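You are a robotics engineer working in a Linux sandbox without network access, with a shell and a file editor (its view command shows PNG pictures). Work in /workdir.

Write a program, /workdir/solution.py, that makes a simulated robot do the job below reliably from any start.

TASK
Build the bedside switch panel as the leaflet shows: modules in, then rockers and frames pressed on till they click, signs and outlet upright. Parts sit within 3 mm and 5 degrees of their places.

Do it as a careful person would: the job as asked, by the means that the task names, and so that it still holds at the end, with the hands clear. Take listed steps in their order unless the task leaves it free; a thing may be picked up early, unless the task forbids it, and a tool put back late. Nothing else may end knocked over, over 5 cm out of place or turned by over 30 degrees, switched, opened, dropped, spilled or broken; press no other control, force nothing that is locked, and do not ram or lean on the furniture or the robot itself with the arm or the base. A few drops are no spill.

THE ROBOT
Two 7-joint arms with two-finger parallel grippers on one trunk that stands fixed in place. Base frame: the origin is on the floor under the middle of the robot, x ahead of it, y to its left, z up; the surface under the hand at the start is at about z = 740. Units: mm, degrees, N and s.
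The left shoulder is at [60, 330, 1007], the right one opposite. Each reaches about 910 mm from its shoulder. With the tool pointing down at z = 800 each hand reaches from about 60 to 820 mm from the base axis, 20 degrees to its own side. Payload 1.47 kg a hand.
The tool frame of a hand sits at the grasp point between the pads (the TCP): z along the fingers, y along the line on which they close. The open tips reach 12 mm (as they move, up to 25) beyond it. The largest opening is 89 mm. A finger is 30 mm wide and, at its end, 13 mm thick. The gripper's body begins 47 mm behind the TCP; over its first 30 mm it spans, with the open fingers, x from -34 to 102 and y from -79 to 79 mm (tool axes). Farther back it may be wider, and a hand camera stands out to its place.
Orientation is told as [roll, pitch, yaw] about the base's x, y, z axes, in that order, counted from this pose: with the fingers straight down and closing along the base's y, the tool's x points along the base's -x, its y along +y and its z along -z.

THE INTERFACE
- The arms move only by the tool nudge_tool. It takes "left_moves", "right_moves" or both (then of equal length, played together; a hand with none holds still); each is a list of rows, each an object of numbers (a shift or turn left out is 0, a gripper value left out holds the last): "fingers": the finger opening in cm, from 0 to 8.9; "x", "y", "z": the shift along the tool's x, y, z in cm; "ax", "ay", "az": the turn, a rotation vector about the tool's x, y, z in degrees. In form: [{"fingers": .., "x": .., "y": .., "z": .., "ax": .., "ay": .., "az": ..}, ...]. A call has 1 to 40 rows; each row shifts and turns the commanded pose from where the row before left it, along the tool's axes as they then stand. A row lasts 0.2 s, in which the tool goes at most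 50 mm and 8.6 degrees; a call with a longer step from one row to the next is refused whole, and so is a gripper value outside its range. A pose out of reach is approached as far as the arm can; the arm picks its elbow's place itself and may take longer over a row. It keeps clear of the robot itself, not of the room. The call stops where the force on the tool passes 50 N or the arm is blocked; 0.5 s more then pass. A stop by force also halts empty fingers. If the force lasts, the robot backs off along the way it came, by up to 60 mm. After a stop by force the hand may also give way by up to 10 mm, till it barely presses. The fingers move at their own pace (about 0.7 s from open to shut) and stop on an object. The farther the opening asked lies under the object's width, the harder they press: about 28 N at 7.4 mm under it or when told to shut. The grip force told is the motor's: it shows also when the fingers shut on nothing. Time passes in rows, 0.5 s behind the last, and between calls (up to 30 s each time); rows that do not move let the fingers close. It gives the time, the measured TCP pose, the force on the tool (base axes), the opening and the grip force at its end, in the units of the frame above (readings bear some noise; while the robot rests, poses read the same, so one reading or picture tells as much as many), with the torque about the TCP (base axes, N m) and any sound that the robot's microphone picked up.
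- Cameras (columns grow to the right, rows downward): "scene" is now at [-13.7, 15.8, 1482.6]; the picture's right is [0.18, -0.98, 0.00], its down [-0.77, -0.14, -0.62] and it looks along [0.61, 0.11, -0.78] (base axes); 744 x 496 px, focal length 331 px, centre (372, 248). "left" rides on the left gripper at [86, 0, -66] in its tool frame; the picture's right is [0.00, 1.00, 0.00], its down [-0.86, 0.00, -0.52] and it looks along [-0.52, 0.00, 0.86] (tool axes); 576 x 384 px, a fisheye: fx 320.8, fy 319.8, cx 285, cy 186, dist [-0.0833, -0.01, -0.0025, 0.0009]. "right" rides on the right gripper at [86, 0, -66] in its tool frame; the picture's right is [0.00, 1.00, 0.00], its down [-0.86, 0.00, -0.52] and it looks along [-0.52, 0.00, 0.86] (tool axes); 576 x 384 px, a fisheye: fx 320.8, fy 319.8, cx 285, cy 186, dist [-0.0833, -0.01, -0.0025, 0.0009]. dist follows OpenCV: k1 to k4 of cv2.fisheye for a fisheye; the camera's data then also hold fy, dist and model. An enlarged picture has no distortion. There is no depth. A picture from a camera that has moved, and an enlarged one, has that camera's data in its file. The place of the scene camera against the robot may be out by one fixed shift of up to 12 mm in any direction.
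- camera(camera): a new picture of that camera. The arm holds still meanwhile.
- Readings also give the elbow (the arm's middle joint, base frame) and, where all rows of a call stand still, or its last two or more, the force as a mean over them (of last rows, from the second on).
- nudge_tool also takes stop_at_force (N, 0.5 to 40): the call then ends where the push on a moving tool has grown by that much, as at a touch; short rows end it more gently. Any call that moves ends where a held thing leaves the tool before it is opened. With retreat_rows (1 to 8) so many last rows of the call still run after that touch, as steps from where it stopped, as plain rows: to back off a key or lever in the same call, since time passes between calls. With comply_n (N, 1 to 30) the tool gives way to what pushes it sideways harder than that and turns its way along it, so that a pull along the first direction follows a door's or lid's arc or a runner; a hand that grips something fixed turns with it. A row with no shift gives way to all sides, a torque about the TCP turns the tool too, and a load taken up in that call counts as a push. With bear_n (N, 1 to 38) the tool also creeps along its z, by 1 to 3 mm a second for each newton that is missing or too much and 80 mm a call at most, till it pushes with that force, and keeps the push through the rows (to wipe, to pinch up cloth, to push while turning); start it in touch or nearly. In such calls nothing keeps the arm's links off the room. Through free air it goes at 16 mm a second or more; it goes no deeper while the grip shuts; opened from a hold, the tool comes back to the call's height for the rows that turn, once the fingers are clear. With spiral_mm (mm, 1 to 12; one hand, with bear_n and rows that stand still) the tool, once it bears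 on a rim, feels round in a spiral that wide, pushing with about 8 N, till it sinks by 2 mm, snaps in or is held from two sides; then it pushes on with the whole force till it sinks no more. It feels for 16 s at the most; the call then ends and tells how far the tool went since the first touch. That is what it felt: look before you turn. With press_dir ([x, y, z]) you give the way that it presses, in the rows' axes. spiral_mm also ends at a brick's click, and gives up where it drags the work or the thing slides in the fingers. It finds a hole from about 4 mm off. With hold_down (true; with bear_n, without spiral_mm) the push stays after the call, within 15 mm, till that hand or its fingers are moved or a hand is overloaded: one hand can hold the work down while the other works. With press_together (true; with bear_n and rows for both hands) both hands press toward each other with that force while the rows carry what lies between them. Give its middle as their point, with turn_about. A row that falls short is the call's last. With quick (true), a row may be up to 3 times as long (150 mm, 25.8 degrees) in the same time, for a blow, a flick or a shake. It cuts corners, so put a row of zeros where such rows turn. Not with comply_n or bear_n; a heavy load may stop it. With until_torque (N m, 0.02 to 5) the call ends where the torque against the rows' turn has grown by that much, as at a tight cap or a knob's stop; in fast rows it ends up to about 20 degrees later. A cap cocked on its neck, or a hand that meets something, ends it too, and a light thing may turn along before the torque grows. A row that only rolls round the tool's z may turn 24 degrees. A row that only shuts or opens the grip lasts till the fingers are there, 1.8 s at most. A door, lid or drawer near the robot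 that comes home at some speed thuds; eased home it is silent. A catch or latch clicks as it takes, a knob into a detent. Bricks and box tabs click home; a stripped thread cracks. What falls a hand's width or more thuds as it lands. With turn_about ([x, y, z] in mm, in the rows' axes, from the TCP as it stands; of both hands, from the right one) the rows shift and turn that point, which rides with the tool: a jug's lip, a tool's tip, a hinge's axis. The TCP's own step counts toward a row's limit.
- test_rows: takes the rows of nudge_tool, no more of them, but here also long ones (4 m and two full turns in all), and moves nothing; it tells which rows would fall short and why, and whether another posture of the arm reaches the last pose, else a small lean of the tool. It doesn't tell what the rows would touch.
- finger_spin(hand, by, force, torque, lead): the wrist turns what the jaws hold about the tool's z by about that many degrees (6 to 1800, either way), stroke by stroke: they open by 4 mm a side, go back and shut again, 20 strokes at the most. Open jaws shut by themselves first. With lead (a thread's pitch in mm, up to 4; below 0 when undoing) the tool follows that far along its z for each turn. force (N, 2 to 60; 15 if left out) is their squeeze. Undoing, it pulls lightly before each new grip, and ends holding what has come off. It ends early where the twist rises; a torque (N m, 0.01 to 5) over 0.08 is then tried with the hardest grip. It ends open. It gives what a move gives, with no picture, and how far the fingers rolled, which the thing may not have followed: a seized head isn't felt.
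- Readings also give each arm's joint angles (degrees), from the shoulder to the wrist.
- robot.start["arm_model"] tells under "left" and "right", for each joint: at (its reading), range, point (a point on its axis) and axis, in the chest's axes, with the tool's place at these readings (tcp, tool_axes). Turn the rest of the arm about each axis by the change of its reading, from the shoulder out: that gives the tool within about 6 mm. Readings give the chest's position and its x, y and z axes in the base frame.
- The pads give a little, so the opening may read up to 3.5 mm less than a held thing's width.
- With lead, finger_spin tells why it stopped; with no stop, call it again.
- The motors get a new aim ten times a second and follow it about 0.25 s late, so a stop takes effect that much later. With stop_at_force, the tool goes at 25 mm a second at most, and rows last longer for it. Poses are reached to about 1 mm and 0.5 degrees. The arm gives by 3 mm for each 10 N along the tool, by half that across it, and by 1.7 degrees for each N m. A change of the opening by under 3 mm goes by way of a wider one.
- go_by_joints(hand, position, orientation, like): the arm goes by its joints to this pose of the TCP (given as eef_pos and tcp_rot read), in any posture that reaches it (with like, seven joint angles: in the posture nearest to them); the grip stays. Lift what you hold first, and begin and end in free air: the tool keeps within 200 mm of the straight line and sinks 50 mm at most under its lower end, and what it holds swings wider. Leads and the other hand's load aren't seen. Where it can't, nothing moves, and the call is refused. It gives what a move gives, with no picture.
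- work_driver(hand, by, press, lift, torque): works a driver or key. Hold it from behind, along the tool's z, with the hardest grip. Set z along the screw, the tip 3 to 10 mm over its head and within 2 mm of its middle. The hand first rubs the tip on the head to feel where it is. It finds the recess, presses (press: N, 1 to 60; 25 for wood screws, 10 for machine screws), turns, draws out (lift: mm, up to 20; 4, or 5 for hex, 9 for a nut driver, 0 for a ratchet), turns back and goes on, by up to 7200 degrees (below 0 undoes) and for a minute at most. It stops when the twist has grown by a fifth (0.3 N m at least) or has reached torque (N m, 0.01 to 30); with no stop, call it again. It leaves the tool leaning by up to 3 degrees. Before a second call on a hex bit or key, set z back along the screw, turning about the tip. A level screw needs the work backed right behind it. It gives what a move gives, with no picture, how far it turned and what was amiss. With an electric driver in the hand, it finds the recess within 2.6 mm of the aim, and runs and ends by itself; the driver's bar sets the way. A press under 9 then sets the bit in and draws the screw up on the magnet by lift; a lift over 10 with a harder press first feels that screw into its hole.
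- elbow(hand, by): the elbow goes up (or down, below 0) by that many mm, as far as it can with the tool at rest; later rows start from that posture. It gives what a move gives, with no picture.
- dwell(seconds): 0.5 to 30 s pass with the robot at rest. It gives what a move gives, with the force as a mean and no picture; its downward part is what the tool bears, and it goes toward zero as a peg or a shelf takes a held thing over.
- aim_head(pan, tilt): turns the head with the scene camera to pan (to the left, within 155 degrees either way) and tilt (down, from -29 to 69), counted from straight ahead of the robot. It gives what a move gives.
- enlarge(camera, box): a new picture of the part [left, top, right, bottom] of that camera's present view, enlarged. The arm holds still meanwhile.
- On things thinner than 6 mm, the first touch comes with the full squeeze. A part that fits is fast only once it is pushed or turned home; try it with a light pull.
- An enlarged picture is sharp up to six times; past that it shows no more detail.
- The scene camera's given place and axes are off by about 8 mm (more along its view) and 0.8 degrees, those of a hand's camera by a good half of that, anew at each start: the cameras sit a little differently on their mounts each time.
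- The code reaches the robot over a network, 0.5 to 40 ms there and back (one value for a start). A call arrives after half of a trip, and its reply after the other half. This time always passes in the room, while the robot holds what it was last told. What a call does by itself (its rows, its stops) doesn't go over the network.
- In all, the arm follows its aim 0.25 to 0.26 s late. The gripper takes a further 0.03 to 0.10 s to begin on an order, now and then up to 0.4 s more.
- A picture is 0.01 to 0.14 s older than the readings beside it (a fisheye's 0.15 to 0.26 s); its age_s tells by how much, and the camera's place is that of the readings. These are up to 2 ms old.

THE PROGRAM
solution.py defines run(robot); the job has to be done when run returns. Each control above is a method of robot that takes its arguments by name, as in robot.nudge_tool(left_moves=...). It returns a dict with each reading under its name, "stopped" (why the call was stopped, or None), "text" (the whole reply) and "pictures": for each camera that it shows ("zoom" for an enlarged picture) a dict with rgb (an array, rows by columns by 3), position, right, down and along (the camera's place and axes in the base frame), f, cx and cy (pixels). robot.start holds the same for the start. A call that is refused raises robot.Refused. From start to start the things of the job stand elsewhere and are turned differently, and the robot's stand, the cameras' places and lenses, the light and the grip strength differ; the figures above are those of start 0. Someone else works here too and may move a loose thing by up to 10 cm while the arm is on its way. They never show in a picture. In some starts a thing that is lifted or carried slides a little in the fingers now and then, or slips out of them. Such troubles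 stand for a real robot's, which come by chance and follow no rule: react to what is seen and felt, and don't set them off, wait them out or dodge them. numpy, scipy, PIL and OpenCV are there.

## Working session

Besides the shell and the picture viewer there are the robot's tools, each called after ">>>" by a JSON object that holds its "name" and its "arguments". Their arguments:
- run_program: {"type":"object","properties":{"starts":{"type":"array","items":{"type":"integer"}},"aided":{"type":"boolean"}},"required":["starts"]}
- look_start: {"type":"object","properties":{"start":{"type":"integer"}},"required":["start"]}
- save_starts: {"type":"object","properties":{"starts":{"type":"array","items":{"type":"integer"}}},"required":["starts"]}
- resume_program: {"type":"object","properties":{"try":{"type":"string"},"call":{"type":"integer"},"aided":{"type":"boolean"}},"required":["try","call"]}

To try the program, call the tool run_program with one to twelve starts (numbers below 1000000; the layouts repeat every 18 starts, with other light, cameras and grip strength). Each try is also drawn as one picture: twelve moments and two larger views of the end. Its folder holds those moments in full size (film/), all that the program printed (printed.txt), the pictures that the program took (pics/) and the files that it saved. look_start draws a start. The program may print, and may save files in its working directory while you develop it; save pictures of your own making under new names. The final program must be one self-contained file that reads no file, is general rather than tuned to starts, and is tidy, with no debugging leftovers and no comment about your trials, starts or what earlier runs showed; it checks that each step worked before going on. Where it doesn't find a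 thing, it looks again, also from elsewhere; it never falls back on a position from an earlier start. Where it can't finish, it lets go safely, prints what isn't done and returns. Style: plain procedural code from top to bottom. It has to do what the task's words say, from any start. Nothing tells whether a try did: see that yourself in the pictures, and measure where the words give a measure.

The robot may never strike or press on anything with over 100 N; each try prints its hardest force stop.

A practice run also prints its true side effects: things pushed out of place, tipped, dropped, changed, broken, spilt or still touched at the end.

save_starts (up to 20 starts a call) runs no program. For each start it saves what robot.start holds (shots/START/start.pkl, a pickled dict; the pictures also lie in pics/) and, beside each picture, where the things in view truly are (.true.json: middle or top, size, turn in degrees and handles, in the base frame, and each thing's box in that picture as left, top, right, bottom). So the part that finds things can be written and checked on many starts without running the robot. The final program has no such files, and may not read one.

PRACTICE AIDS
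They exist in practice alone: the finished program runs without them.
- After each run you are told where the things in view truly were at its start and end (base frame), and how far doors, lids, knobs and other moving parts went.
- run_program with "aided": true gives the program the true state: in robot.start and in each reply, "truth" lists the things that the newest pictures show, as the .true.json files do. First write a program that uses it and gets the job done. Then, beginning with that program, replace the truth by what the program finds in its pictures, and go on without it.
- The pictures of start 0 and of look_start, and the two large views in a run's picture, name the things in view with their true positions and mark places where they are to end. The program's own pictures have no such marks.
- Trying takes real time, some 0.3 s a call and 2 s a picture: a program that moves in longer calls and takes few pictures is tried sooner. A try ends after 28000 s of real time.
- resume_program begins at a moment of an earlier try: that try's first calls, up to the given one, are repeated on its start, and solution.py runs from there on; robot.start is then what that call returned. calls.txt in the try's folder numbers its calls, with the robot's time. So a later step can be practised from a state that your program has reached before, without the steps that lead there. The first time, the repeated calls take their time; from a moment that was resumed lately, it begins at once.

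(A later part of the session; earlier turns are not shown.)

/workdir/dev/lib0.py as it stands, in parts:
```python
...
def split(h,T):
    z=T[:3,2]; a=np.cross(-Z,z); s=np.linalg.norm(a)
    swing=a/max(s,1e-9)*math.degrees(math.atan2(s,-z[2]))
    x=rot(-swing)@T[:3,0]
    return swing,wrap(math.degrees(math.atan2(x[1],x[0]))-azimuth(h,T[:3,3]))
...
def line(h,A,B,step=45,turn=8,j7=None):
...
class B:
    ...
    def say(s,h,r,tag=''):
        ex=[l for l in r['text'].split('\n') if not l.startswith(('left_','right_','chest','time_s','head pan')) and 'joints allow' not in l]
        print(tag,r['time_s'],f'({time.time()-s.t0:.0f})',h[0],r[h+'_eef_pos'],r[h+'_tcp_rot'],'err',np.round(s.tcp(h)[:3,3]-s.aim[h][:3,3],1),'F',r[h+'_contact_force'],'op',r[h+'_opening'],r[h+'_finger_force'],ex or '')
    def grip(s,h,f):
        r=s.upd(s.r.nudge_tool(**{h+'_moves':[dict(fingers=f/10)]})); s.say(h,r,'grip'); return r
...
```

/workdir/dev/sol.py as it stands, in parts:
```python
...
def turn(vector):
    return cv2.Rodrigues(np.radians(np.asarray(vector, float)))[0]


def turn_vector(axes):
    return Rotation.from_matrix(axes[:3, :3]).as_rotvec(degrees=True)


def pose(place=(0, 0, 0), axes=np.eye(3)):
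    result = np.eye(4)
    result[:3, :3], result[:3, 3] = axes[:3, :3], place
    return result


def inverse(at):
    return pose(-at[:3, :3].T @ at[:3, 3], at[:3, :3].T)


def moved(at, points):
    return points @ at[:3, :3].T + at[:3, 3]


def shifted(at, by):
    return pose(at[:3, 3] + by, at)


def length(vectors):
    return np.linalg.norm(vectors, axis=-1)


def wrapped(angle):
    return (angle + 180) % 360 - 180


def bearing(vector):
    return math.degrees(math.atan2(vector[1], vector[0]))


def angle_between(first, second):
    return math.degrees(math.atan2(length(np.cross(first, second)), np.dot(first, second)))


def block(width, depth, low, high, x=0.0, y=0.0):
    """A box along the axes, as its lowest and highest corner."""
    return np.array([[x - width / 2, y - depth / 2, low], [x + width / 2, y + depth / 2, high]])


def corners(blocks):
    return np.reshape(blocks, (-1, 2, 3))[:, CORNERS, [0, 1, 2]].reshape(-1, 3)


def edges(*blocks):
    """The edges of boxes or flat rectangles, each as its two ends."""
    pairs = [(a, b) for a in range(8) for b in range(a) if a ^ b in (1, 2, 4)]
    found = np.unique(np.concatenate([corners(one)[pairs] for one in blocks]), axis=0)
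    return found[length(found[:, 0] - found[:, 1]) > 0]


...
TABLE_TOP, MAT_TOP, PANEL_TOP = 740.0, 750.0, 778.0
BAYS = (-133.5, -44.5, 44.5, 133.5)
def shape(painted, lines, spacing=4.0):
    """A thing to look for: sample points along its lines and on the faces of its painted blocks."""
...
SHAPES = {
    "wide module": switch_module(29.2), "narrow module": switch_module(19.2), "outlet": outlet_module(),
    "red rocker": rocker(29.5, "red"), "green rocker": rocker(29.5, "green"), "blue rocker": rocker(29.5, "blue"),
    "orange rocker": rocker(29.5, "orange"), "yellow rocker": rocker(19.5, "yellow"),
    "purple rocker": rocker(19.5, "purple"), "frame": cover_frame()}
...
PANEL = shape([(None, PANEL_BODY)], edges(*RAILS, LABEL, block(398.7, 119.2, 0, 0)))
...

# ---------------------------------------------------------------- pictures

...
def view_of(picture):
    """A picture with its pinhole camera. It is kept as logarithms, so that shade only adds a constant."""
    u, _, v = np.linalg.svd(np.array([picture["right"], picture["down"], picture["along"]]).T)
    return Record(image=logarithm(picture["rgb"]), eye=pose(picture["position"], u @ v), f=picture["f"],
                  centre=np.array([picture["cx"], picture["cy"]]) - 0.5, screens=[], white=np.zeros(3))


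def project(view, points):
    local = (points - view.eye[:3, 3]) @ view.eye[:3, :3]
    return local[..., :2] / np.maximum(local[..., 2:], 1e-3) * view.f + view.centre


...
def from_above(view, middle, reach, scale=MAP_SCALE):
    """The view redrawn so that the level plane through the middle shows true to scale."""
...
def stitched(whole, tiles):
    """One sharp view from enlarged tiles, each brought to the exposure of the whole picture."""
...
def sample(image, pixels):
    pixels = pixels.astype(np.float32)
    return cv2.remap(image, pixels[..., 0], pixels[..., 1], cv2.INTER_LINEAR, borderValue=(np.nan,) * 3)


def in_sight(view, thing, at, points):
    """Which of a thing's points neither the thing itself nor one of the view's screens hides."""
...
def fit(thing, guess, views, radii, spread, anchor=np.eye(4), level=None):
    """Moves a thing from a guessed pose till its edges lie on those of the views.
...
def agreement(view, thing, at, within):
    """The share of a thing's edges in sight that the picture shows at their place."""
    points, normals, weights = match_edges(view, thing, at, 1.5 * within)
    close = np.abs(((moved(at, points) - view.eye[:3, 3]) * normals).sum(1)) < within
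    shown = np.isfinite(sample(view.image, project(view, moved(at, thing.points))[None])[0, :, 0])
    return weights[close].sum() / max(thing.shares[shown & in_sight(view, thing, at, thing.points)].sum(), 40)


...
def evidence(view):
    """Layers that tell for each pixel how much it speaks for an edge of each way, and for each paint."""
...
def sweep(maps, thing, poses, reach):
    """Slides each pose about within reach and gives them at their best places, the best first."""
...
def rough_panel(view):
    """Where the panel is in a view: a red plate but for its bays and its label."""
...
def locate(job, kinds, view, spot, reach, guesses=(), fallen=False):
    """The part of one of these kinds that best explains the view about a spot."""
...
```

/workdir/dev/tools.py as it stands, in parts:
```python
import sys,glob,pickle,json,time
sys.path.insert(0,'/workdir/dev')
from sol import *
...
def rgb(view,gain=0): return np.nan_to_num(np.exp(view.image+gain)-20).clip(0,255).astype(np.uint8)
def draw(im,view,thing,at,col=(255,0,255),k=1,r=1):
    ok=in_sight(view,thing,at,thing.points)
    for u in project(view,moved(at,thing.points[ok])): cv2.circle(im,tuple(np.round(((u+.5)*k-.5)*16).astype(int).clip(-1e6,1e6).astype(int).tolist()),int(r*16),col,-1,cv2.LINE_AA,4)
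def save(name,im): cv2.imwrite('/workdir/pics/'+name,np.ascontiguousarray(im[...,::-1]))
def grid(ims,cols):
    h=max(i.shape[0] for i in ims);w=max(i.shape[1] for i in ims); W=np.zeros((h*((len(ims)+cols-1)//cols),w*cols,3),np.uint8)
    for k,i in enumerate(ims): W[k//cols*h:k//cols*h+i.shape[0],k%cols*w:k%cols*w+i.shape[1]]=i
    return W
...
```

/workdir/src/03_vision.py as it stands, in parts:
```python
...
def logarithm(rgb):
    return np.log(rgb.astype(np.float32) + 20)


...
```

View /workdir/runs/009_start0/film.png

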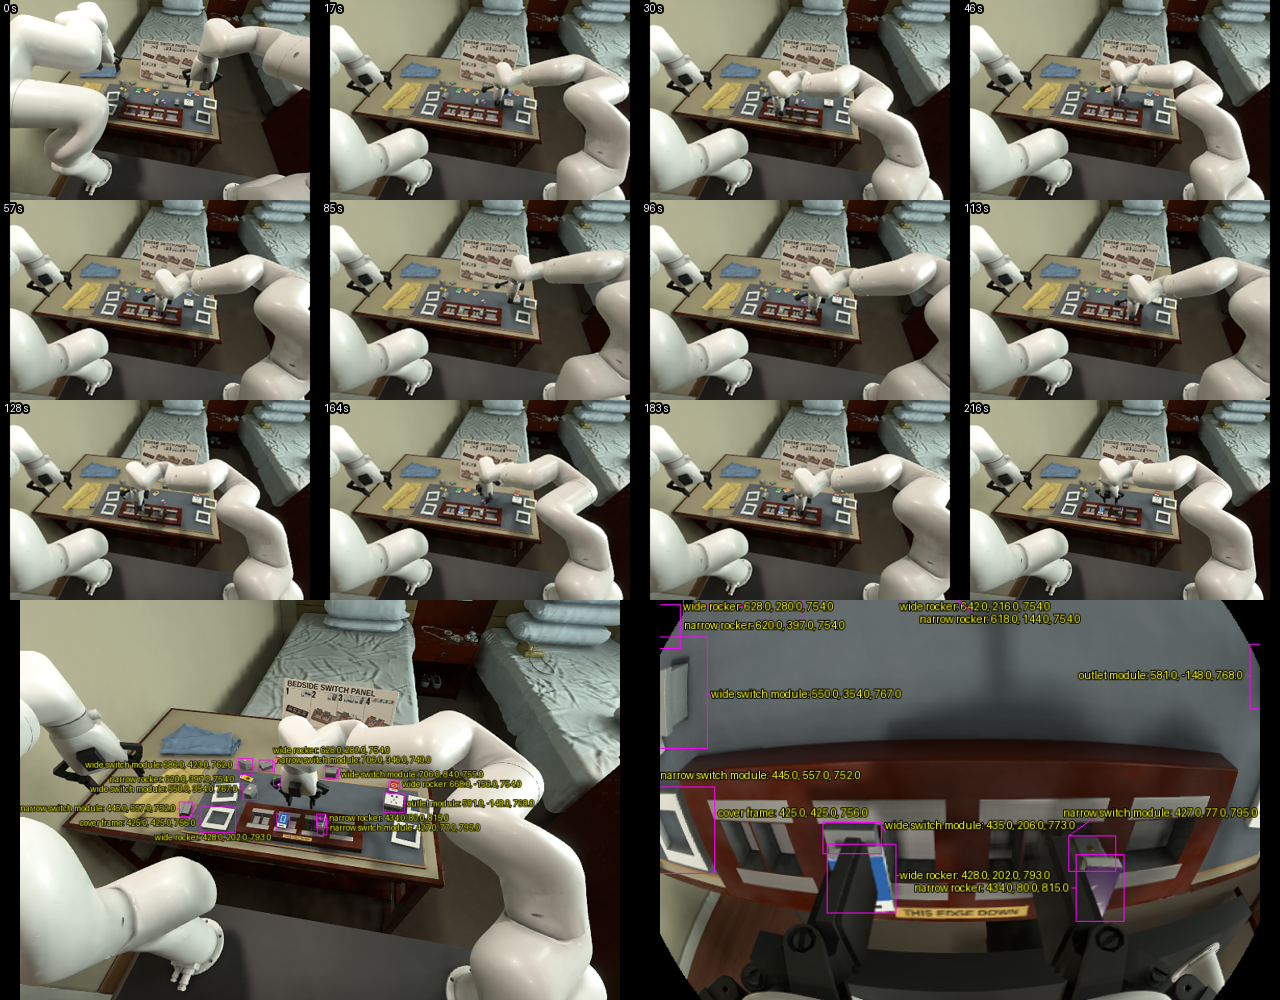

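```bash
cd /workdir; cat > src/05_arms.py <<'E'


# ---------------------------------------------------------------- the arms

SHOULDERS = {"left": np.array([60.0, 330, 1007]), "right": np.array([60.0, -330, 1007])}
SIDES = {"left": 1, "right": -1}
TOOL_DOWN = np.diag([-1.0, 1.0, -1.0])
WIDEST = 89.0
SQUEEZE = 7.5


def fingertip(opening):
    """How far the fingers reach beyond the TCP."""
    return float(np.interp(opening, (0, 20, 35, 50, 62, 75, 89), (24.5, 25.5, 24.8, 23, 20.7, 17.3, 12.3)))


def finger_blocks(narrow, wide):
    """The room that the fingers take at all openings between two."""
    end, middle, stroke = fingertip(narrow), (narrow + wide) / 4, (wide - narrow) / 2
    return np.array([one for side in (-1, 1) for one in (
        block(30, 13 + stroke, end - 42, end, 0, side * (middle + 6.5)),
        block(40, 26 + stroke, -60, end - 38, 0, side * (middle + 19)))])


def call(job, control, **arguments):
    reply = getattr(job.robot, control)(**arguments)
    job.readings.update(reply)
    return reply


def tool(job, hand):
    """The measured pose of a tool, corrected by what is known of that arm's error."""
    axes = Rotation.from_euler("xyz", job.readings[hand + "_tcp_rot"], degrees=True).as_matrix()
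    return job.bias[hand] @ pose(job.readings[hand + "_eef_pos"], axes @ TOOL_DOWN)


def opening_of(job, hand):
    return job.readings[hand + "_opening"]


def posture(hand, at):
    """A tool's swing away from straight down, and its roll: at 0 its camera is on the side away from the shoulder."""
    axis = np.cross(-Z, at[:3, 2])
    swing = axis / (length(axis) + 1e-9) * angle_between(-Z, at[:3, 2])
    return swing, wrapped(bearing(turn(-swing) @ at[:3, 0]) - bearing(at[:3, 3] - SHOULDERS[hand]))


def tool_pose(hand, place, roll, swing=(0, 0, 0)):
    return pose(place, turn(swing) @ turn(Z * (roll + bearing(place - SHOULDERS[hand]) + 180)) @ TOOL_DOWN)


def path(hand, start, end, step):
    """Poses along a straight line, short enough for rows; the wrist turns the way that keeps it off its stops."""
    (first_swing, first_roll), (last_swing, last_roll) = posture(hand, start), posture(hand, end)
    way = end[:3, 3] - start[:3, 3]
    count = max(1, math.ceil(length(way) / step))
    while True:
        poses = [tool_pose(hand, start[:3, 3] + share * way, first_roll + share * (last_roll - first_roll),
                           first_swing + share * (last_swing - first_swing)) for share in np.linspace(0, 1, count + 1)]
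        largest = max(length(turn_vector(inverse(one) @ other)) for one, other in zip(poses, poses[1:]))
        if largest <= 8.4:
            return poses[1:]
        count = math.ceil(count * largest / 8.3)


def rows_along(poses):
    steps = [inverse(one) @ other for one, other in zip(poses, poses[1:])]
    return [dict(zip(("x", "y", "z", "ax", "ay", "az"), np.r_[step[:3, 3] / 10, turn_vector(step)].tolist()))
            for step in steps]


def glide(job, hand, *targets, step=45.0, opening=None, **options):
    """Takes a tool along straight lines through the targets. Gives the reply of the last call."""
    poses = [job.aim[hand]]
    for target in targets:
        poses += path(hand, poses[-1], target, step)
    rows = rows_along(poses)
    if opening is not None:
        rows[0]["fingers"] = min(opening, WIDEST) / 10
    for first in range(0, len(rows), 40):
        reply = call(job, "nudge_tool", **{hand + "_moves": rows[first:first + 40]}, **options)
        if reply["stopped"] or "out of reach" in reply["text"]:
            job.aim[hand] = tool(job, hand)
            return reply
    job.aim[hand] = targets[-1]
    return reply


def go_by_joints(job, hand, target, like):
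    own = inverse(job.bias[hand]) @ target
    angles = Rotation.from_matrix(own[:3, :3] @ TOOL_DOWN).as_euler("xyz", degrees=True)
    reply = call(job, "go_by_joints", hand=hand, position=own[:3, 3].tolist(), orientation=angles.tolist(), like=like)
    job.aim[hand] = tool(job, hand) if reply["stopped"] else target


def settle(job, hand, target, within):
    """The last few millimetres to a pose in free air; by its joints the arm gets there more exactly."""
    for _ in range(3):
        try:
            go_by_joints(job, hand, target, job.readings[hand + "_joint angles"])
        except job.robot.Refused:
            glide(job, hand, target, step=5)
        if length((tool(job, hand) - target)[:2, 3]) < within:
            return


def set_fingers(job, hand, opening):
    call(job, "nudge_tool", **{hand + "_moves": [{"fingers": min(opening, WIDEST) / 10}]})


def bear(job, hand, force, rows=3, **options):
    """Pushes along the fingers with a force."""
    reply = call(job, "nudge_tool", **{hand + "_moves": [{}] * rows}, bear_n=force, **options)
    job.aim[hand] = tool(job, hand)
    return reply


def rest_pose(hand):
    return pose((200, 620 * SIDES[hand], 1060), turn(Z * -110 * SIDES[hand]) @ TOOL_DOWN)


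def go_to_rest(job, hand):
    """Takes an arm from free air to its own side, out of the head camera's view, with its elbow up."""
    target = rest_pose(hand)
    heading = bearing(target[:3, 3] - SHOULDERS[hand])
    go_by_joints(job, hand, target, [-SIDES[hand] * heading, -30, 0, 140, 0, 80, -posture(hand, target)[1]])
E
cat > src/06_look.py <<'E'


# ---------------------------------------------------------------- looking

HAND_CAMERA = pose((86, 0, -66), np.array([[0, -0.856, -0.517], [1, 0, 0], [0, -0.517, 0.856]]))


def hand_view(job, hand, spot, span=280):
    """An enlarged view from a hand, so many of its camera's pixels wide, as near about a spot as can be."""
    camera = job.robot.start["pictures"][hand]
    ray = moved(inverse(tool(job, hand) @ HAND_CAMERA), spot)
    angle = math.radians(angle_between(ray, Z))
    radius = camera["f"] * angle * (1 + camera["dist"][0] * angle ** 2)
    middle = ray[:2] / (length(ray[:2]) + 1e-9) * radius + [camera["cx"], camera["cy"]]
    corner = np.clip(middle - span / 2, 0, np.array(camera["rgb"].shape[1::-1]) - span).astype(int)
    view = view_of(call(job, "enlarge", camera=hand, box=np.r_[corner, corner + span].tolist())["pictures"]["zoom"])
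    view.eye, view.white = job.bias[hand] @ view.eye @ job.mount[hand], job.white[hand]
    opening = opening_of(job, hand) + 3
    view.screens = [(tool(job, hand), finger_blocks(opening, opening))]
    return view


def head_view(job):
    """A sharp view of the table, put together from enlarged tiles."""
    whole = view_of(call(job, "camera", camera="scene")["pictures"]["scene"])
    size = np.array(whole.image.shape[1::-1])
    scope = project(whole, np.array([[170, -480, 740], [170, 560, 740], [880, -560, 740], [880, 660, 740], [1000, 0, 1030]]))
    low, high, tile = np.maximum(scope.min(0), 0), np.minimum(scope.max(0), size), size * whole.f / 1300
    lefts, tops = (np.linspace(low[k], high[k] - tile[k], math.ceil((high[k] - low[k]) / tile[k])) for k in (0, 1))
    boxes = [[int(left), int(top), int(left + tile[0]), int(top + tile[1])] for top in tops for left in lefts]
    view = stitched(whole, [view_of(call(job, "enlarge", camera="scene", box=box)["pictures"]["zoom"]) for box in boxes])
    view.eye = view.eye @ job.mount["scene"]
    return view


def rail_colour(view, panel):
    """The colour of the panel's rails, which are a neutral grey."""
    points = np.array([(x + step, y, 0) for x in BAYS for step in range(-30, 31, 10) for y in (-32, 32)])
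    points = points[in_sight(view, PANEL, panel, points)]
    return np.nanmedian(sample(view.image, project(view, moved(panel, points))[None])[0], 0)


def levelled(at, height):
    return pose((at[0, 3], at[1, 3], height), turn(Z * bearing(at[:3, 0])))


def sight_panel(view, guess):
    """The panel's pose in a hand's view, from a guess that may be some centimetres off."""
    maps = evidence(from_above(view, guess[:3, 3], (170, 280)))
    at = sweep(maps, PANEL, [guess @ pose(axes=turn(Z * yaw)) for yaw in np.arange(-6, 6.1, 1.5)], 36)[0][1]
    for radii in ((6, 4, 3, 2), (1.5, 1, 0.7)):
        at = fit(PANEL, at, [view], radii, (6, 6, 10, 1, 1, 3))
    return at


def calibrate(job, hand):
    """Finds from four views of the panel how a hand's camera sits. Gives the panel's pose as that arm reads it."""
    marks = corners(block(120, 90, 0, 0, -60 * SIDES[hand]))[::2]
    guess, sightings, whites = job.panel, [], []
    for roll, tilt in ((90, 0), (0, 35), (0, -12), (-90, 0)):
        spot = moved(guess, marks.mean(0))
        camera = tool_pose(hand, spot, roll) @ pose(axes=turn(Y * tilt)) @ pose((0, 0, -110))
        glide(job, hand, camera, camera, opening=WIDEST)
        view = hand_view(job, hand, spot, 320)
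        at = sight_panel(view, guess)
        if agreement(view, PANEL, at, 1.0) > 0.6:
            guess = levelled(at, at[2, 3])
            sightings.append((view.eye, moved(inverse(view.eye) @ at, marks)))
            whites.append(rail_colour(view, at))
    if len(sightings) < 3:
        return None

    def misses(values):
        mount, panel = pose(values[:3], turn(values[3:6])), guess @ pose(values[6:9], turn(Z * values[9]))
        apart = [moved(eye @ mount, seen) - moved(panel, marks) for eye, seen in sightings]
        return np.r_[np.ravel(apart) / 1.4, values[:3] / 3, values[3:6] / 0.3]

    values = least_squares(misses, np.zeros(10)).x
    job.mount[hand] = job.mount[hand] @ pose(values[:3], turn(values[3:6]))
    job.white[hand] = np.median(whites, 0)
    print(hand, len(sightings), values.round(2), np.abs(misses(values)[:-6]).reshape(-1, 12).max(1).round(2) * 1.4)  # DEBUG
    return guess @ pose(values[6:9], turn(Z * values[9]))
E
cat > dev/build.sh <<'E'
cd /workdir; cat src/0*.py > dev/sol.py; wc -l dev/sol.py
E
sh dev/build.sh
cat > solution.py <<'E'
import sys,pickle,time
sys.path.insert(0,'/workdir/dev')
import sol
from sol import *
np.set_printoptions(suppress=True,precision=2,linewidth=170)
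LOG=[]
def show(at): return f"{np.round(at[:3,3],1)} {np.round(turn_vector(at),1)}"
def say(job,tag,r=None):
    h='right'; R=job.readings
    ex=[l for l in r['text'].split('\n') if not l.startswith(('left_','right_','chest','time_s','head pan')) and 'joints allow' not in l] if r else ''
    print(tag,R['time_s'],'F',R[h+'_contact_force'],'op',R[h+'_opening'],R[h+'_finger_force'],ex or '')
def keep(view,tag,**kw):
    LOG.append(dict(vars(view),image=np.nan_to_num(np.exp(view.image)-20).round().clip(0,255).astype(np.uint8),tag=tag,**kw))
def run(robot):
    job=Record(robot=robot,readings=dict(robot.start),bias={h:np.eye(4) for h in SIDES},mount={c:np.eye(4) for c in ('left','right','scene')},white={h:np.zeros(3) for h in SIDES},aim={})
    for h in SIDES: go_to_rest(job,h)
    call(job,'aim_head',pan=5,tilt=55)
    v=head_view(job); P,_=rough_panel(v)
    Q=fit(PANEL,P,[v],(8,6,4,3),(10,10,12,1,1,4)); Q=fit(PANEL,Q,[v],(2,1.5,1),(10,10,12,1,1,4))
    job.panel=levelled(Q,PANEL_TOP); print('scene',show(Q))
    h='right'
    own=calibrate(job,h); print('own',show(own))
    job.panel=levelled(own,PANEL_TOP); job.bias[h]=job.panel@inverse(own); job.aim[h]=job.bias[h]@job.aim[h]
    job.mat=job.panel@pose((0,82.4,-28))
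    def put(kind,spot,x,z,tipz,rim,off=0):
        thing=SHAPES[kind]; w=thing.grip[1,1]*2; spot=np.array(spot,float); wide=min(w+12,89)
        glide(job,h,shifted(job.aim[h],Z*(870-job.aim[h][2,3])),*[tool_pose(h,spot+Z*115,0)]*2,opening=89)
        for k in range(2):
            view=hand_view(job,h,spot); t=time.time(); part=locate(job,[kind],view,spot,80 if k==0 else 10); keep(view,'hover',kind=kind,at=part.at)
            print(kind,show(part.at),round(part.quality,2),f'{time.time()-t:.1f}s')
            at=levelled(part.at,750); spot=moved(at,thing.middle)
            G=min((pose((off,0,tipz+fingertip(w)),turn(Z*a)@TOOL_DOWN) for a in (0,180)),key=lambda g:abs(posture(h,at@g)[1]))
            if k==0: glide(job,h,*[shifted(at@G,Z*85)]*2)
        glide(job,h,shifted(at@G,Z*22),opening=wide); settle(job,h,shifted(at@G,Z*14),1.0)
        r=glide(job,h,at@G,step=4,stop_at_force=4); say(job,'down '+str((tool(job,h)-at@G)[:3,3].round(1)),r)
        set_fingers(job,h,w-SQUEEZE); say(job,'grip')
        held=inverse(tool(job,h))@at; held[1,3]=0
        seat=pose((x,0,z)); T=job.panel@pose((x,0,rim+4))@inverse(held)
        glide(job,h,shifted(job.aim[h],Z*60),shifted(T,Z*(810-778-rim)),shifted(T,Z*8)); settle(job,h,T,1.0)
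        for k in range(2):
            tl=tool(job,h); view=hand_view(job,h,moved(tl@held,thing.middle),340 if kind=='frame' else 280)
            at=fit(thing,tl@held,[view],(3,2,1.2,0.8,0.5),(3,1.5,2,0.7,3,0.7),pose(thing.middle)); a1=agreement(view,thing,at,.6)
            view.screens.append((at,thing.hull))
            pan=fit(PANEL,job.panel,[view],(3,2,1.2,0.8,0.5),(3,3,2,0.3,0.3,0.5),pose((x,0,0))); a2=agreement(view,PANEL,pan,.6)
            keep(view,'held',kind=kind,at=at,pan=pan)
            print('held d',show(inverse(tl@held)@at),f'{a1:.2f} pan d',show(inverse(job.panel@seat)@pan@seat),f'{a2:.2f} rel',show(inverse(pan@seat)@at))
            held=inverse(tl)@at; S=levelled(pan@seat,(pan@seat)[2,3])
            T=S@pose((0,0,rim-z+1.5))@inverse(held)
            if k==0: settle(job,h,T,.35)
        def where(): return show(inverse(S)@tool(job,h)@held)
        r=glide(job,h,S@pose((0,0,-2))@inverse(held),step=1.5,stop_at_force=4); say(job,'desc '+where(),r)
        if (inverse(S)@tool(job,h)@held)[2,3]>3:
            r=bear(job,h,8,spiral_mm=2); say(job,'spiral '+where(),r)
        for F in (5,10,15,20,25,30,36):
            r=bear(job,h,F,4); say(job,f'bear{F} '+where(),r)
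            if 'click' in r['text'] or r['stopped'] or thing.family in('module','outlet') and F>=15: break
        set_fingers(job,h,wide); glide(job,h,shifted(job.aim[h],Z*12),step=6); glide(job,h,*[shifted(tool(job,h),Z*40)]*2)
        view=hand_view(job,h,S[:3,3]); at=fit(thing,S,[view],(3,2,1.2,.8,.5),(3,3,3,2,2,3)); view.screens.append((at,thing.hull))
        pan=fit(PANEL,job.panel,[view],(3,2,1.2,0.8,0.5),(3,3,2,0.3,0.3,0.5),pose((x,0,0))); keep(view,'put',kind=kind,at=at,pan=pan)
        print('PUT',kind,show(inverse(pan@seat)@at),'pan d',show(inverse(job.panel@seat)@pan@seat))
    put('wide module',(548,-15,767),-44.5-15.2,-22,23.2,0)
    put('blue rocker',(660,-102,754),-44.5-15.2,8,1.2,12)
    put('narrow module',(530,120,767),44.5,-22,23.2,0)
    put('yellow rocker',(618,144,754),44.5,8,1.2,12)
    put('outlet',(548,-93,768),133.5,-22,24.5,0)
    put('frame',(440,-170,756),133.5,0,1.5,14)
    glide(job,h,shifted(job.aim[h],Z*100))
    eye=np.array([-13.7,15.8,1482.6]); p=np.array([420,-60,1120.]); d=(p-eye)/length(p-eye); shots=[]
    for roll in (90,0):
        T=tool_pose(h,p,0)@pose(axes=turn(Y*45))@pose(axes=turn(Z*roll)); glide(job,h,T,T,opening=62)
        w=view_of(robot.camera(camera='scene')['pictures']['scene']); u=project(w,moved(tool(job,h),np.array([0,0,-90.])))
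        z=view_of(robot.enlarge(camera='scene',box=[int(u[0]-120),int(u[1]-100),int(u[0]+120),int(u[1]+100)])['pictures']['zoom']); keep(z,'body',tool=tool(job,h))
    pickle.dump(LOG,open('log.pkl','wb'))
E
```

```text
804 dev/sol.py
```

>>> {"name": "run_program", "arguments": {"starts": [0]}}

```text
start 0: the program ran to its end; ended at 236 s after 176 calls; force stops 0; side effects: none; picture: runs/014_start0/film.png
truly, at the start (base frame, mm): wide switch module middle [550.0, 354.0, 767.0], turned 79.0 degrees; wide switch module middle [548.0, -15.0, 767.0], turned -90.0 degrees; wide switch module middle [685.0, 423.0, 763.0], turned 149.0 degrees; wide switch module middle [706.0, 84.0, 755.0], turned -178.0 degrees; narrow switch module middle [706.0, 346.0, 749.0], turned 37.0 degrees; narrow switch module middle [530.0, 120.0, 767.0], turned -90.0 degrees; narrow switch module middle [445.0, 557.0, 752.0], turned 100.0 degrees; outlet module middle [548.0, -93.0, 768.0], turned -90.0 degrees; wide rocker middle [668.0, -156.0, 754.0], turned -98.0 degrees; wide rocker middle [628.0, 280.0, 754.0], turned -90.0 degrees; wide rocker middle [660.0, -102.0, 754.0], turned -109.0 degrees; wide rocker middle [642.0, 216.0, 754.0], turned -135.0 degrees; narrow rocker middle [620.0, 397.0, 754.0], turned 164.0 degrees; narrow rocker middle [618.0, 144.0, 754.0], turned -124.0 degrees; narrow rocker middle [543.0, 72.0, 754.0], turned 127.0 degrees; cover frame middle [425.0, 425.0, 756.0], turned -90.0 degrees
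truly, at the end (base frame, mm): wide switch module middle [551.0, 354.0, 767.0], turned 79.0 degrees; wide switch module middle [432.0, 201.0, 773.0], turned 90.0 degrees; wide switch module middle [686.0, 423.0, 763.0], turned 149.0 degrees; wide switch module middle [706.0, 84.0, 755.0], turned -178.0 degrees; narrow switch module middle [706.0, 346.0, 749.0], turned 37.0 degrees; narrow switch module middle [431.0, 97.0, 773.0], turned 89.0 degrees; narrow switch module middle [445.0, 557.0, 752.0], turned 100.0 degrees; outlet module middle [431.0, 7.0, 774.0], turned -90.0 degrees; wide rocker middle [668.0, -156.0, 754.0], turned -98.0 degrees; wide rocker middle [629.0, 280.0, 754.0], turned -90.0 degrees; wide rocker middle [432.0, 201.0, 790.0], turned 90.0 degrees; wide rocker middle [643.0, 216.0, 754.0], turned -135.0 degrees; narrow rocker middle [621.0, 397.0, 754.0], turned 164.0 degrees; narrow rocker middle [618.0, 144.0, 754.0], turned -124.0 degrees; narrow rocker middle [543.0, 72.0, 754.0], turned 127.0 degrees; cover frame middle [426.0, 425.0, 756.0], turned -90.0 degrees
r [ 0.6  1.3 -2.1] [ 0.2 -0.5 -0.5] pan d [-1.9  0.3  0.6] [-0.   0.1  0. ]
outlet [548.4 -94.2 749.9] [ -0.4  -0.  -89.8] 0.76 2.2s
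outlet [549.  -94.  749.8] [ -0.4  -0.  -90.1] 0.82 0.6s
down [-0.7 -0.7 -0.2] 175.1 F [0.3, 0.1, 0.7] op 62.3 0.0 
grip 176.7 F [-0.8, 0.0, -0.2] op 49.9 27.6 
held d [-0.2  0.4 -0.3] [0.  0.1 0.4] 0.92 pan d [ 0.4  0.1 -1.8] [-0.  -0.  -0.2] 0.94 rel [-0.1  0.9 27.8] [0.1 0.1 0.5]
held d [ 0.2  0.4 -0.4] [ 0.  -0.3 -0. ] 0.95 pan d [-0.7  0.4 -1.2] [-0.  -0.  -0.2] 0.95 rel [ 1.2  0.3 22.6] [ 0.1 -0.2 -0.2]
desc [-0.  -0.1  0.7] [0.1 0.1 0. ] 186.8 F [0.9, -0.5, 0.1] op 49.9 27.4 ["stopped in row 17 (right hand): the force on the tool changed by as much as was asked; the commanded pose now lies on the row's line, as far along as the tool got"]
bear5 [-0.   0.   0.6] [ 0.1 -0.1  0. ] 188.1 F [-0.8, -3.7, 5.2] op 49.9 27.6 
bear10 [-0.   0.1  0.6] [ 0.1 -0.1  0. ] 189.4 F [-1.6, -5.5, 9.6] op 49.9 27.1 
bear15 [-0.1  0.2  0.6] [ 0.1 -0.1  0.1] 190.8 F [-2.6, -7.2, 16.1] op 49.9 27.1 
PUT outlet [ 0.3 -0.4 -0.9] [-0.1 -0.8 -0. ] pan d [-0.8  0.1 -0.2] [-0.1 -0.2 -0.1]
frame [ 464.2 -192.3  749.8] [-0.8  0.8 82.7] 0.72 2.5s
frame [ 464.3 -192.4  748.9] [-0.6  0.8 82.6] 0.71 0.4s
down [ 0.4  0.  -0.6] 205.1 F [-0.3, -0.4, 1.6] op 88.6 0.1 
grip 206.5 F [-0.9, -1.3, 6.3] op 86.4 28.0 
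held d [ 0.6  0.7 -0.6] [0.  0.4 0. ] 0.98 pan d [-2.7  0.8 -1. ] [-0.1  0.3 -0. ] 0.56 rel [ 3.  -0.5 18.4] [ 0.1 -0.   0.2]
held d [-0.2 -0.1 -0.3] [-0.1  0.   0. ] 0.97 pan d [-1.9  0.9 -0.6] [-0.1  0.2 -0.1] 0.60 rel [-1.2 -0.6 15.2] [0.1 0.1 0.2]
desc [-1.3 -0.4 -0.5] [-0.1  0.4  0.3] 217.0 F [-1.6, 1.2, -1.5] op 86.4 27.8 ['heard: snap', "stopped in row 12 (right hand): the force on the tool changed by as much as was asked; the commanded pose now lies on the row's line, as far along as the tool got"]
bear5 [-1.3 -0.3 -0.5] [-0.1  0.4  0.2] 218.3 F [-4.6, -0.9, 4.6] op 86.4 26.9 
bear10 [-1.3 -0.3 -0.6] [-0.1  0.4  0.3] 219.6 F [-7.1, -3.7, 11.4] op 86.4 27.3 
bear15 [-1.3 -0.1 -0.6] [0.  0.3 0.3] 220.9 F [-7.8, -4.8, 14.2] op 86.4 27.7 
bear20 [-1.4 -0.1 -0.7] [-0.1  0.1  0.3] 222.3 F [-9.0, -5.6, 19.0] op 86.4 27.7 
bear25 [-1.4 -0.1 -0.8] [-0.1  0.2  0.3] 223.6 F [-12.3, -8.1, 24.8] op 86.4 28.1 
bear30 [-1.5  0.  -0.9] [-0.1  0.4  0.3] 224.9 F [-13.0, -10.1, 33.1] op 86.4 27.6 
bear36 [-1.6  0.1 -1. ] [-0.1  0.4  0.3] 226.2 F [-14.1, -11.8, 35.5] op 86.4 28.2 
PUT frame [-3.9  1.  -0.3] [ 0.2 -0.2 -0.6] pan d [0.9 1.6 0.1] [-0.  -0.   0.6]
```

```bash
cd /workdir; sed "s/stopped in row [0-9]* (right hand): the force on the tool changed.*/TOUCH/" runs/014_start0/printed.txt | cut -c1-250 | head -75
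```

```text
scene [434.9 154.3 766.7] [ -0.5   0.9 -89.2]
right 4 [ 0.29  1.3  -0.89 -0.17  0.2   0.06  0.44 -1.51  1.4  -0.02] [1.19 1.06 0.67 1.15]
own [430.6 139.2 776.2] [ -0.  -0. -90.]
wide module [548.9 -16.8 749.1] [ 0.9 -0.3 89.9] 0.59 1.6s
wide module [548.4 -16.7 749.7] [ 0.5  0.  90.1] 0.74 0.5s
down [-0.4  0.3  0.3] 41.5 F [0.0, -0.4, 0.0] op 61.1 0.1 
grip 43.0 F [-0.5, 1.1, -0.4] op 48.9 27.7 
held d [ 0.9  0.6 -0.8] [-0.  -0.8  0. ] 0.94 pan d [-1.7  0.6 -0.4] [-0.1 -0.  -0. ] 0.96 rel [ 2.9  0.2 24.9] [ 0.1 -1.   0.2]
held d [-0.2  0.3  0.2] [0.1 0.3 0. ] 0.94 pan d [-0.9  0.  -0.2] [-0.2 -0.2 -0. ] 0.96 rel [-0.5  0.5 23.1] [0.2 0.3 0.2]
desc [-0.6  0.8 -0.1] [0.1 0.3 0.2] 55.8 F [-1.2, 2.4, 3.2] op 48.9 27.6 
bear5 [-0.7  0.8 -0.1] [0.1 0.2 0.2] 57.1 F [-1.9, 1.1, 4.8] op 48.9 27.4 
bear10 [-0.6  0.8 -0.2] [0.1 0.1 0.2] 58.5 F [-4.1, -0.9, 10.4] op 48.9 27.2 
bear15 [-0.6  0.9 -0.2] [0.1 0.  0.2] 59.8 F [-5.2, -3.9, 16.4] op 48.9 27.4 
PUT wide module [1.3 0.5 0.1] [ 0.4 -1.5 -0.2] pan d [-1.6  0.7  1.9] [-0.   0.1 -0. ]
blue rocker [ 659.8 -103.3  749.2] [  -0.5   -1.2 -108.9] 0.64 1.9s
blue rocker [ 659.5 -105.   755.1] [-146.7 -104.1    3.1] 0.29 0.5s
down [-0.9 -0.3 -0.8] 74.7 F [-0.5, -0.5, -0.4] op 62.0 0.0 
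grip 76.1 F [-1.0, 0.1, 3.1] op 49.8 27.5 
held d [ 2.5  0.5 -0.9] [-0.2 -1.5 -0. ] 0.92 pan d [-1.5  0.4 -0.3] [-0.1 -0.  -0. ] 0.92 rel [3.5 0.6 7.7] [ 0.  -1.4 -0.2]
held d [-0.2 -0.  -0.1] [0.2 1.3 0.2] 0.91 pan d [-0.9  0.  -0.2] [-0.2 -0.1 -0. ] 0.93 rel [-1.3  0.6  5.5] [0.6 1.7 0. ]
desc [-0.8  0.1 -0.4] [ 0. -0.  0.] 86.0 F [0.3, -0.7, 2.3] op 49.8 27.1 ['heard: snap']
bear5 [-0.6  0.1 -0.9] [ 0.  -0.1  0. ] 87.3 F [0.8, -0.2, 4.5] op 49.8 27.6 
bear10 [-1.2  0.2 -1.1] [ 0.  -0.1  0. ] 88.6 F [-1.6, -3.0, 10.4] op 49.8 27.5 
bear15 [-1.3  0.3 -1.1] [ 0. -0.  0.] 89.9 F [-3.6, -4.0, 13.8] op 49.8 27.6 
bear20 [-1.5  0.6 -1.2] [0.1 0.1 0. ] 91.2 F [-5.7, -7.6, 20.2] op 49.8 27.5 
bear25 [-1.7  0.7 -1.6] [0.1 0.2 0. ] 92.5 F [-6.0, -10.1, 25.1] op 49.8 28.0 
bear30 [-4.2  1.3 -7.4] [ 0.3  0.5 -0.1] 93.8 F [-4.1, -5.7, 23.1] op 49.8 26.3 
bear36 [-4.7  1.7 -8.6] [0.1 0.4 0. ] 95.1 F [-8.4, -10.3, 36.3] op 49.8 27.0 
PUT blue rocker [-3.3  0.8  1. ] [0.3 0.8 0.9] pan d [ 0.2 -0.4 -1.1] [-0.1 -0.  -0.1]
narrow module [530.7 119.  750.1] [ 0.4  0.6 89.6] 0.63 1.2s
narrow module [530.5 119.  749.8] [ 0.4  0.1 89.8] 0.73 0.5s
down [ 0.4 -0.7  3.9] 110.3 F [1.3, 0.3, 0.4] op 60.8 0.1 ["TOUCH
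grip 111.7 F [-0.3, 0.0, -0.2] op 48.9 27.4 
held d [-0.7  0.6 -1.4] [-0.3 -0.8 -0.1] 0.95 pan d [-2.2  0.9 -0.7] [ 0.1  0.2 -0. ] 0.93 rel [ 1.8 -0.2 25.2] [-0.5 -0.9  0.1]
held d [ 0.2 -0.4 -0.6] [-0.1 -0.1  0. ] 0.95 pan d [-2.2  0.5 -0.5] [ 0.1  0.2 -0. ] 0.92 rel [ 0.3  0.  22.6] [-0.1 -0.4  0.1]
desc [-0.2  0.4 -1.4] [ 0.  -0.3  0.1] 123.3 F [0.6, 2.0, 0.9] op 48.9 27.6 ["TOUCH
bear5 [-0.2  0.4 -1.4] [ 0.  -0.3  0.2] 124.6 F [-0.4, 0.3, 4.7] op 48.9 27.4 
bear10 [-0.5  0.6 -1.4] [-0.1  0.1  0.2] 125.9 F [-3.6, -2.1, 11.4] op 48.9 27.9 
bear15 [-0.7  0.6 -1.5] [-0.1  0.1  0.2] 127.2 F [-4.8, -2.5, 14.4] op 48.9 26.8 
PUT narrow module [2.4 0.5 0.5] [ 0.1 -3.1  0.1] pan d [-2.3  1.4  0.5] [ 0.1  0.3 -0.1]
yellow rocker [618.3 143.8 749.8] [   0.9   -4.1 -122.2] 0.74 2.1s
yellow rocker [618.3 142.7 751.1] [  -1.7   -1.3 -123.4] 0.78 0.5s
down [-5.  -3.  16.5] 143.1 F [-0.5, 0.0, -0.4] op 62.0 0.0 ['right hand out of reach, approached as far as the arm can: row 2 (row 2: the arm is stretched; short by 3.0 mm and 0.0 degrees)']
grip 144.0 F [-0.4, -0.4, 0.1] op 43.0 0.0 
held d [ 0.5 -0.5 -0.8] [ 0.1  0.6 -0.2] 0.32 pan d [-0.6 -1.1  0.2] [-0.2  0.1  0.1] 0.95 rel [ 1.2 -0.1  7.4] [ 0.2  0.6 -0.5]
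held d [-0.4 -0.6  0.1] [-0.  -1.6  0.1] 0.34 pan d [-0.4  0.8 -0.6] [-0.1 -0.1 -0.1] 0.95 rel [-0.7 -2.6  6.6] [ 0.1 -1.3  0.3]
desc [-0.1 -1.4 -1.9] [-0.2  0.1 -0.1] 150.4 F [-0.2, 0.1, -0.6] op 43.0 0.0 
bear5 [  0.   -1.2 -10.3] [-0.2  0.1 -0.1] 151.7 F [0.1, -0.1, 0.4] op 43.0 0.0 
bear10 [ -2.    0.4 -15.6] [0.  0.4 0.2] 153.5 F [0.4, -1.4, 10.7] op 43.5 2.2 
bear15 [ -2.    0.2 -15.8] [-0.2  0.5  0.3] 154.8 F [-0.5, -4.6, 15.3] op 44.0 4.2 
bear20 [ -2.1  -0.2 -16.2] [-0.4  0.5  0.3] 156.1 F [-1.4, -3.2, 19.1] op 44.5 6.2 
bear25 [ -2.1  -0.5 -16.7] [-0.9  0.1  0.3] 157.9 F [-1.5, -6.9, 25.4] op 45.2 8.8 
bear30 [ -2.1  -0.8 -17. ] [-1.1  0.1  0.3] 159.2 F [-1.7, -9.0, 29.2] op 46.0 11.0 
bear36 [ -2.5  -1.3 -17.8] [-1.2  0.1  0.4] 160.5 F [-4.5, -12.0, 36.1] op 47.5 14.7 
PUT yellow rocker [ 0.6  1.3 -2.1] [ 0.2 -0.5 -0.5] pan d [-1.9  0.3  0.6] [-0.   0.1  0. ]
outlet [548.4 -94.2 749.9] [ -0.4  -0.  -89.8] 0.76 2.2s
outlet [549.  -94.  749.8] [ -0.4  -0.  -90.1] 0.82 0.6s
down [-0.7 -0.7 -0.2] 175.1 F [0.3, 0.1, 0.7] op 62.3 0.0 
grip 176.7 F [-0.8, 0.0, -0.2] op 49.9 27.6 
held d [-0.2  0.4 -0.3] [0.  0.1 0.4] 0.92 pan d [ 0.4  0.1 -1.8] [-0.  -0.  -0.2] 0.94 rel [-0.1  0.9 27.8] [0.1 0.1 0.5]
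held d [ 0.2  0.4 -0.4] [ 0.  -0.3 -0. ] 0.95 pan d [-0.7  0.4 -1.2] [-0.  -0.  -0.2] 0.95 rel [ 1.2  0.3 22.6] [ 0.1 -0.2 -0.2]
desc [-0.  -0.1  0.7] [0.1 0.1 0. ] 186.8 F [0.9, -0.5, 0.1] op 49.9 27.4 ["TOUCH
bear5 [-0.   0.   0.6] [ 0.1 -0.1  0. ] 188.1 F [-0.8, -3.7, 5.2] op 49.9 27.6 
bear10 [-0.   0.1  0.6] [ 0.1 -0.1  0. ] 189.4 F [-1.6, -5.5, 9.6] op 49.9 27.1 
bear15 [-0.1  0.2  0.6] [ 0.1 -0.1  0.1] 190.8 F [-2.6, -7.2, 16.1] op 49.9 27.1 
PUT outlet [ 0.3 -0.4 -0.9] [-0.1 -0.8 -0. ] pan d [-0.8  0.1 -0.2] [-0.1 -0.2 -0.1]
frame [ 464.2 -192.3  749.8] [-0.8  0.8 82.7] 0.72 2.5s
frame [ 464.3 -192.4  748.9] [-0.6  0.8 82.6] 0.71 0.4s
down [ 0.4  0.  -0.6] 205.1 F [-0.3, -0.4, 1.6] op 88.6 0.1 
grip 206.5 F [-0.9, -1.3, 6.3] op 86.4 28.0 
held d [ 0.6  0.7 -0.6] [0.  0.4 0. ] 0.98 pan d [-2.7  0.8 -1. ] [-0.1  0.3 -0. ] 0.56 rel [ 3.  -0.5 18.4] [ 0.1 -0.   0.2]
held d [-0.2 -0.1 -0.3] [-0.1  0.   0. ] 0.97 pan d [-1.9  0.9 -0.6] [-0.1  0.2 -0.1] 0.60 rel [-1.2 -0.6 15.2] [0.1 0.1 0.2]
desc [-1.3 -0.4 -0.5] [-0.1  0.4  0.3] 217.0 F [-1.6, 1.2, -1.5] op 86.4 27.8 ['heard: snap', "TOUCH
bear5 [-1.3 -0.3 -0.5] [-0.1  0.4  0.2] 218.3 F [-4.6, -0.9, 4.6] op 86.4 26.9 
bear10 [-1.3 -0.3 -0.6] [-0.1  0.4  0.3] 219.6 F [-7.1, -3.7, 11.4] op 86.4 27.3 
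```

```bash
cd /workdir/dev; cat >> tools.py <<'E'
def logged(z): return Record(**{**z,'image':logarithm(z['image'])})
E
cat > t9.py <<'E'
from tools import *
L=pickle.load(open('/workdir/runs/014_start0/log.pkl','rb'))
print([(i,z['tag'],z.get('kind')) for i,z in enumerate(L)])
ims=[]
for i in (5,6,8,9,4,28,29):
    v=logged(L[i]); im=rgb(v); s=v.screens; v.screens=s[:1]
    draw(im,v,SHAPES[v.kind],v.at,r=1.2); v.screens=s
    if hasattr(v,'pan'): draw(im,v,PANEL,v.pan,(0,255,0),r=1.2)
    ims.append(im)
save('a.png',grid(ims[:2]+ims[2:4]+ims[5:],3))
ims=[]
for i in (30,31):
    v=logged(L[i]); im=rgb(v)
    for k,b in enumerate([block(136,158,-77,-47,34),block(100,100,-250,-77)]+list(finger_blocks(62,62))):
        for e in edges(b):
            u=project(v,moved(v.tool,e))
            cv2.line(im,*[tuple(np.round(p*16).astype(int).tolist()) for p in u],[(255,0,0),(0,255,0),(0,255,255),(255,0,255)][min(k,2)],1,cv2.LINE_AA,4)
    ims.append(im)
save('b.png',grid(ims,2))
E
python t9.py
```

```text
[(0, 'hover', 'wide module'), (1, 'hover', 'wide module'), (2, 'held', 'wide module'), (3, 'held', 'wide module'), (4, 'put', 'wide module'), (5, 'hover', 'blue rocker'), (6, 'hover', 'blue rocker'), (7, 'held', 'blue rocker'), (8, 'held', 'blue rocker'), (9, 'put', 'blue rocker'), (10, 'hover', 'narrow module'), (11, 'hover', 'narrow module'), (12, 'held', 'narrow module'), (13, 'held', 'narrow module'), (14, 'put', 'narrow module'), (15, 'hover', 'yellow rocker'), (16, 'hover', 'yellow rocker'), (17, 'held', 'yellow rocker'), (18, 'held', 'yellow rocker'), (19, 'put', 'yellow rocker'), (20, 'hover', 'outlet'), (21, 'hover', 'outlet'), (22, 'held', 'outlet'), (23, 'held', 'outlet'), (24, 'put', 'outlet'), (25, 'hover', 'frame'), (26, 'hover', 'frame'), (27, 'held', 'frame'),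 (28, 'held', 'frame'), (29, 'put', 'frame'), (30, 'body', None), (31, 'body', None)]
```

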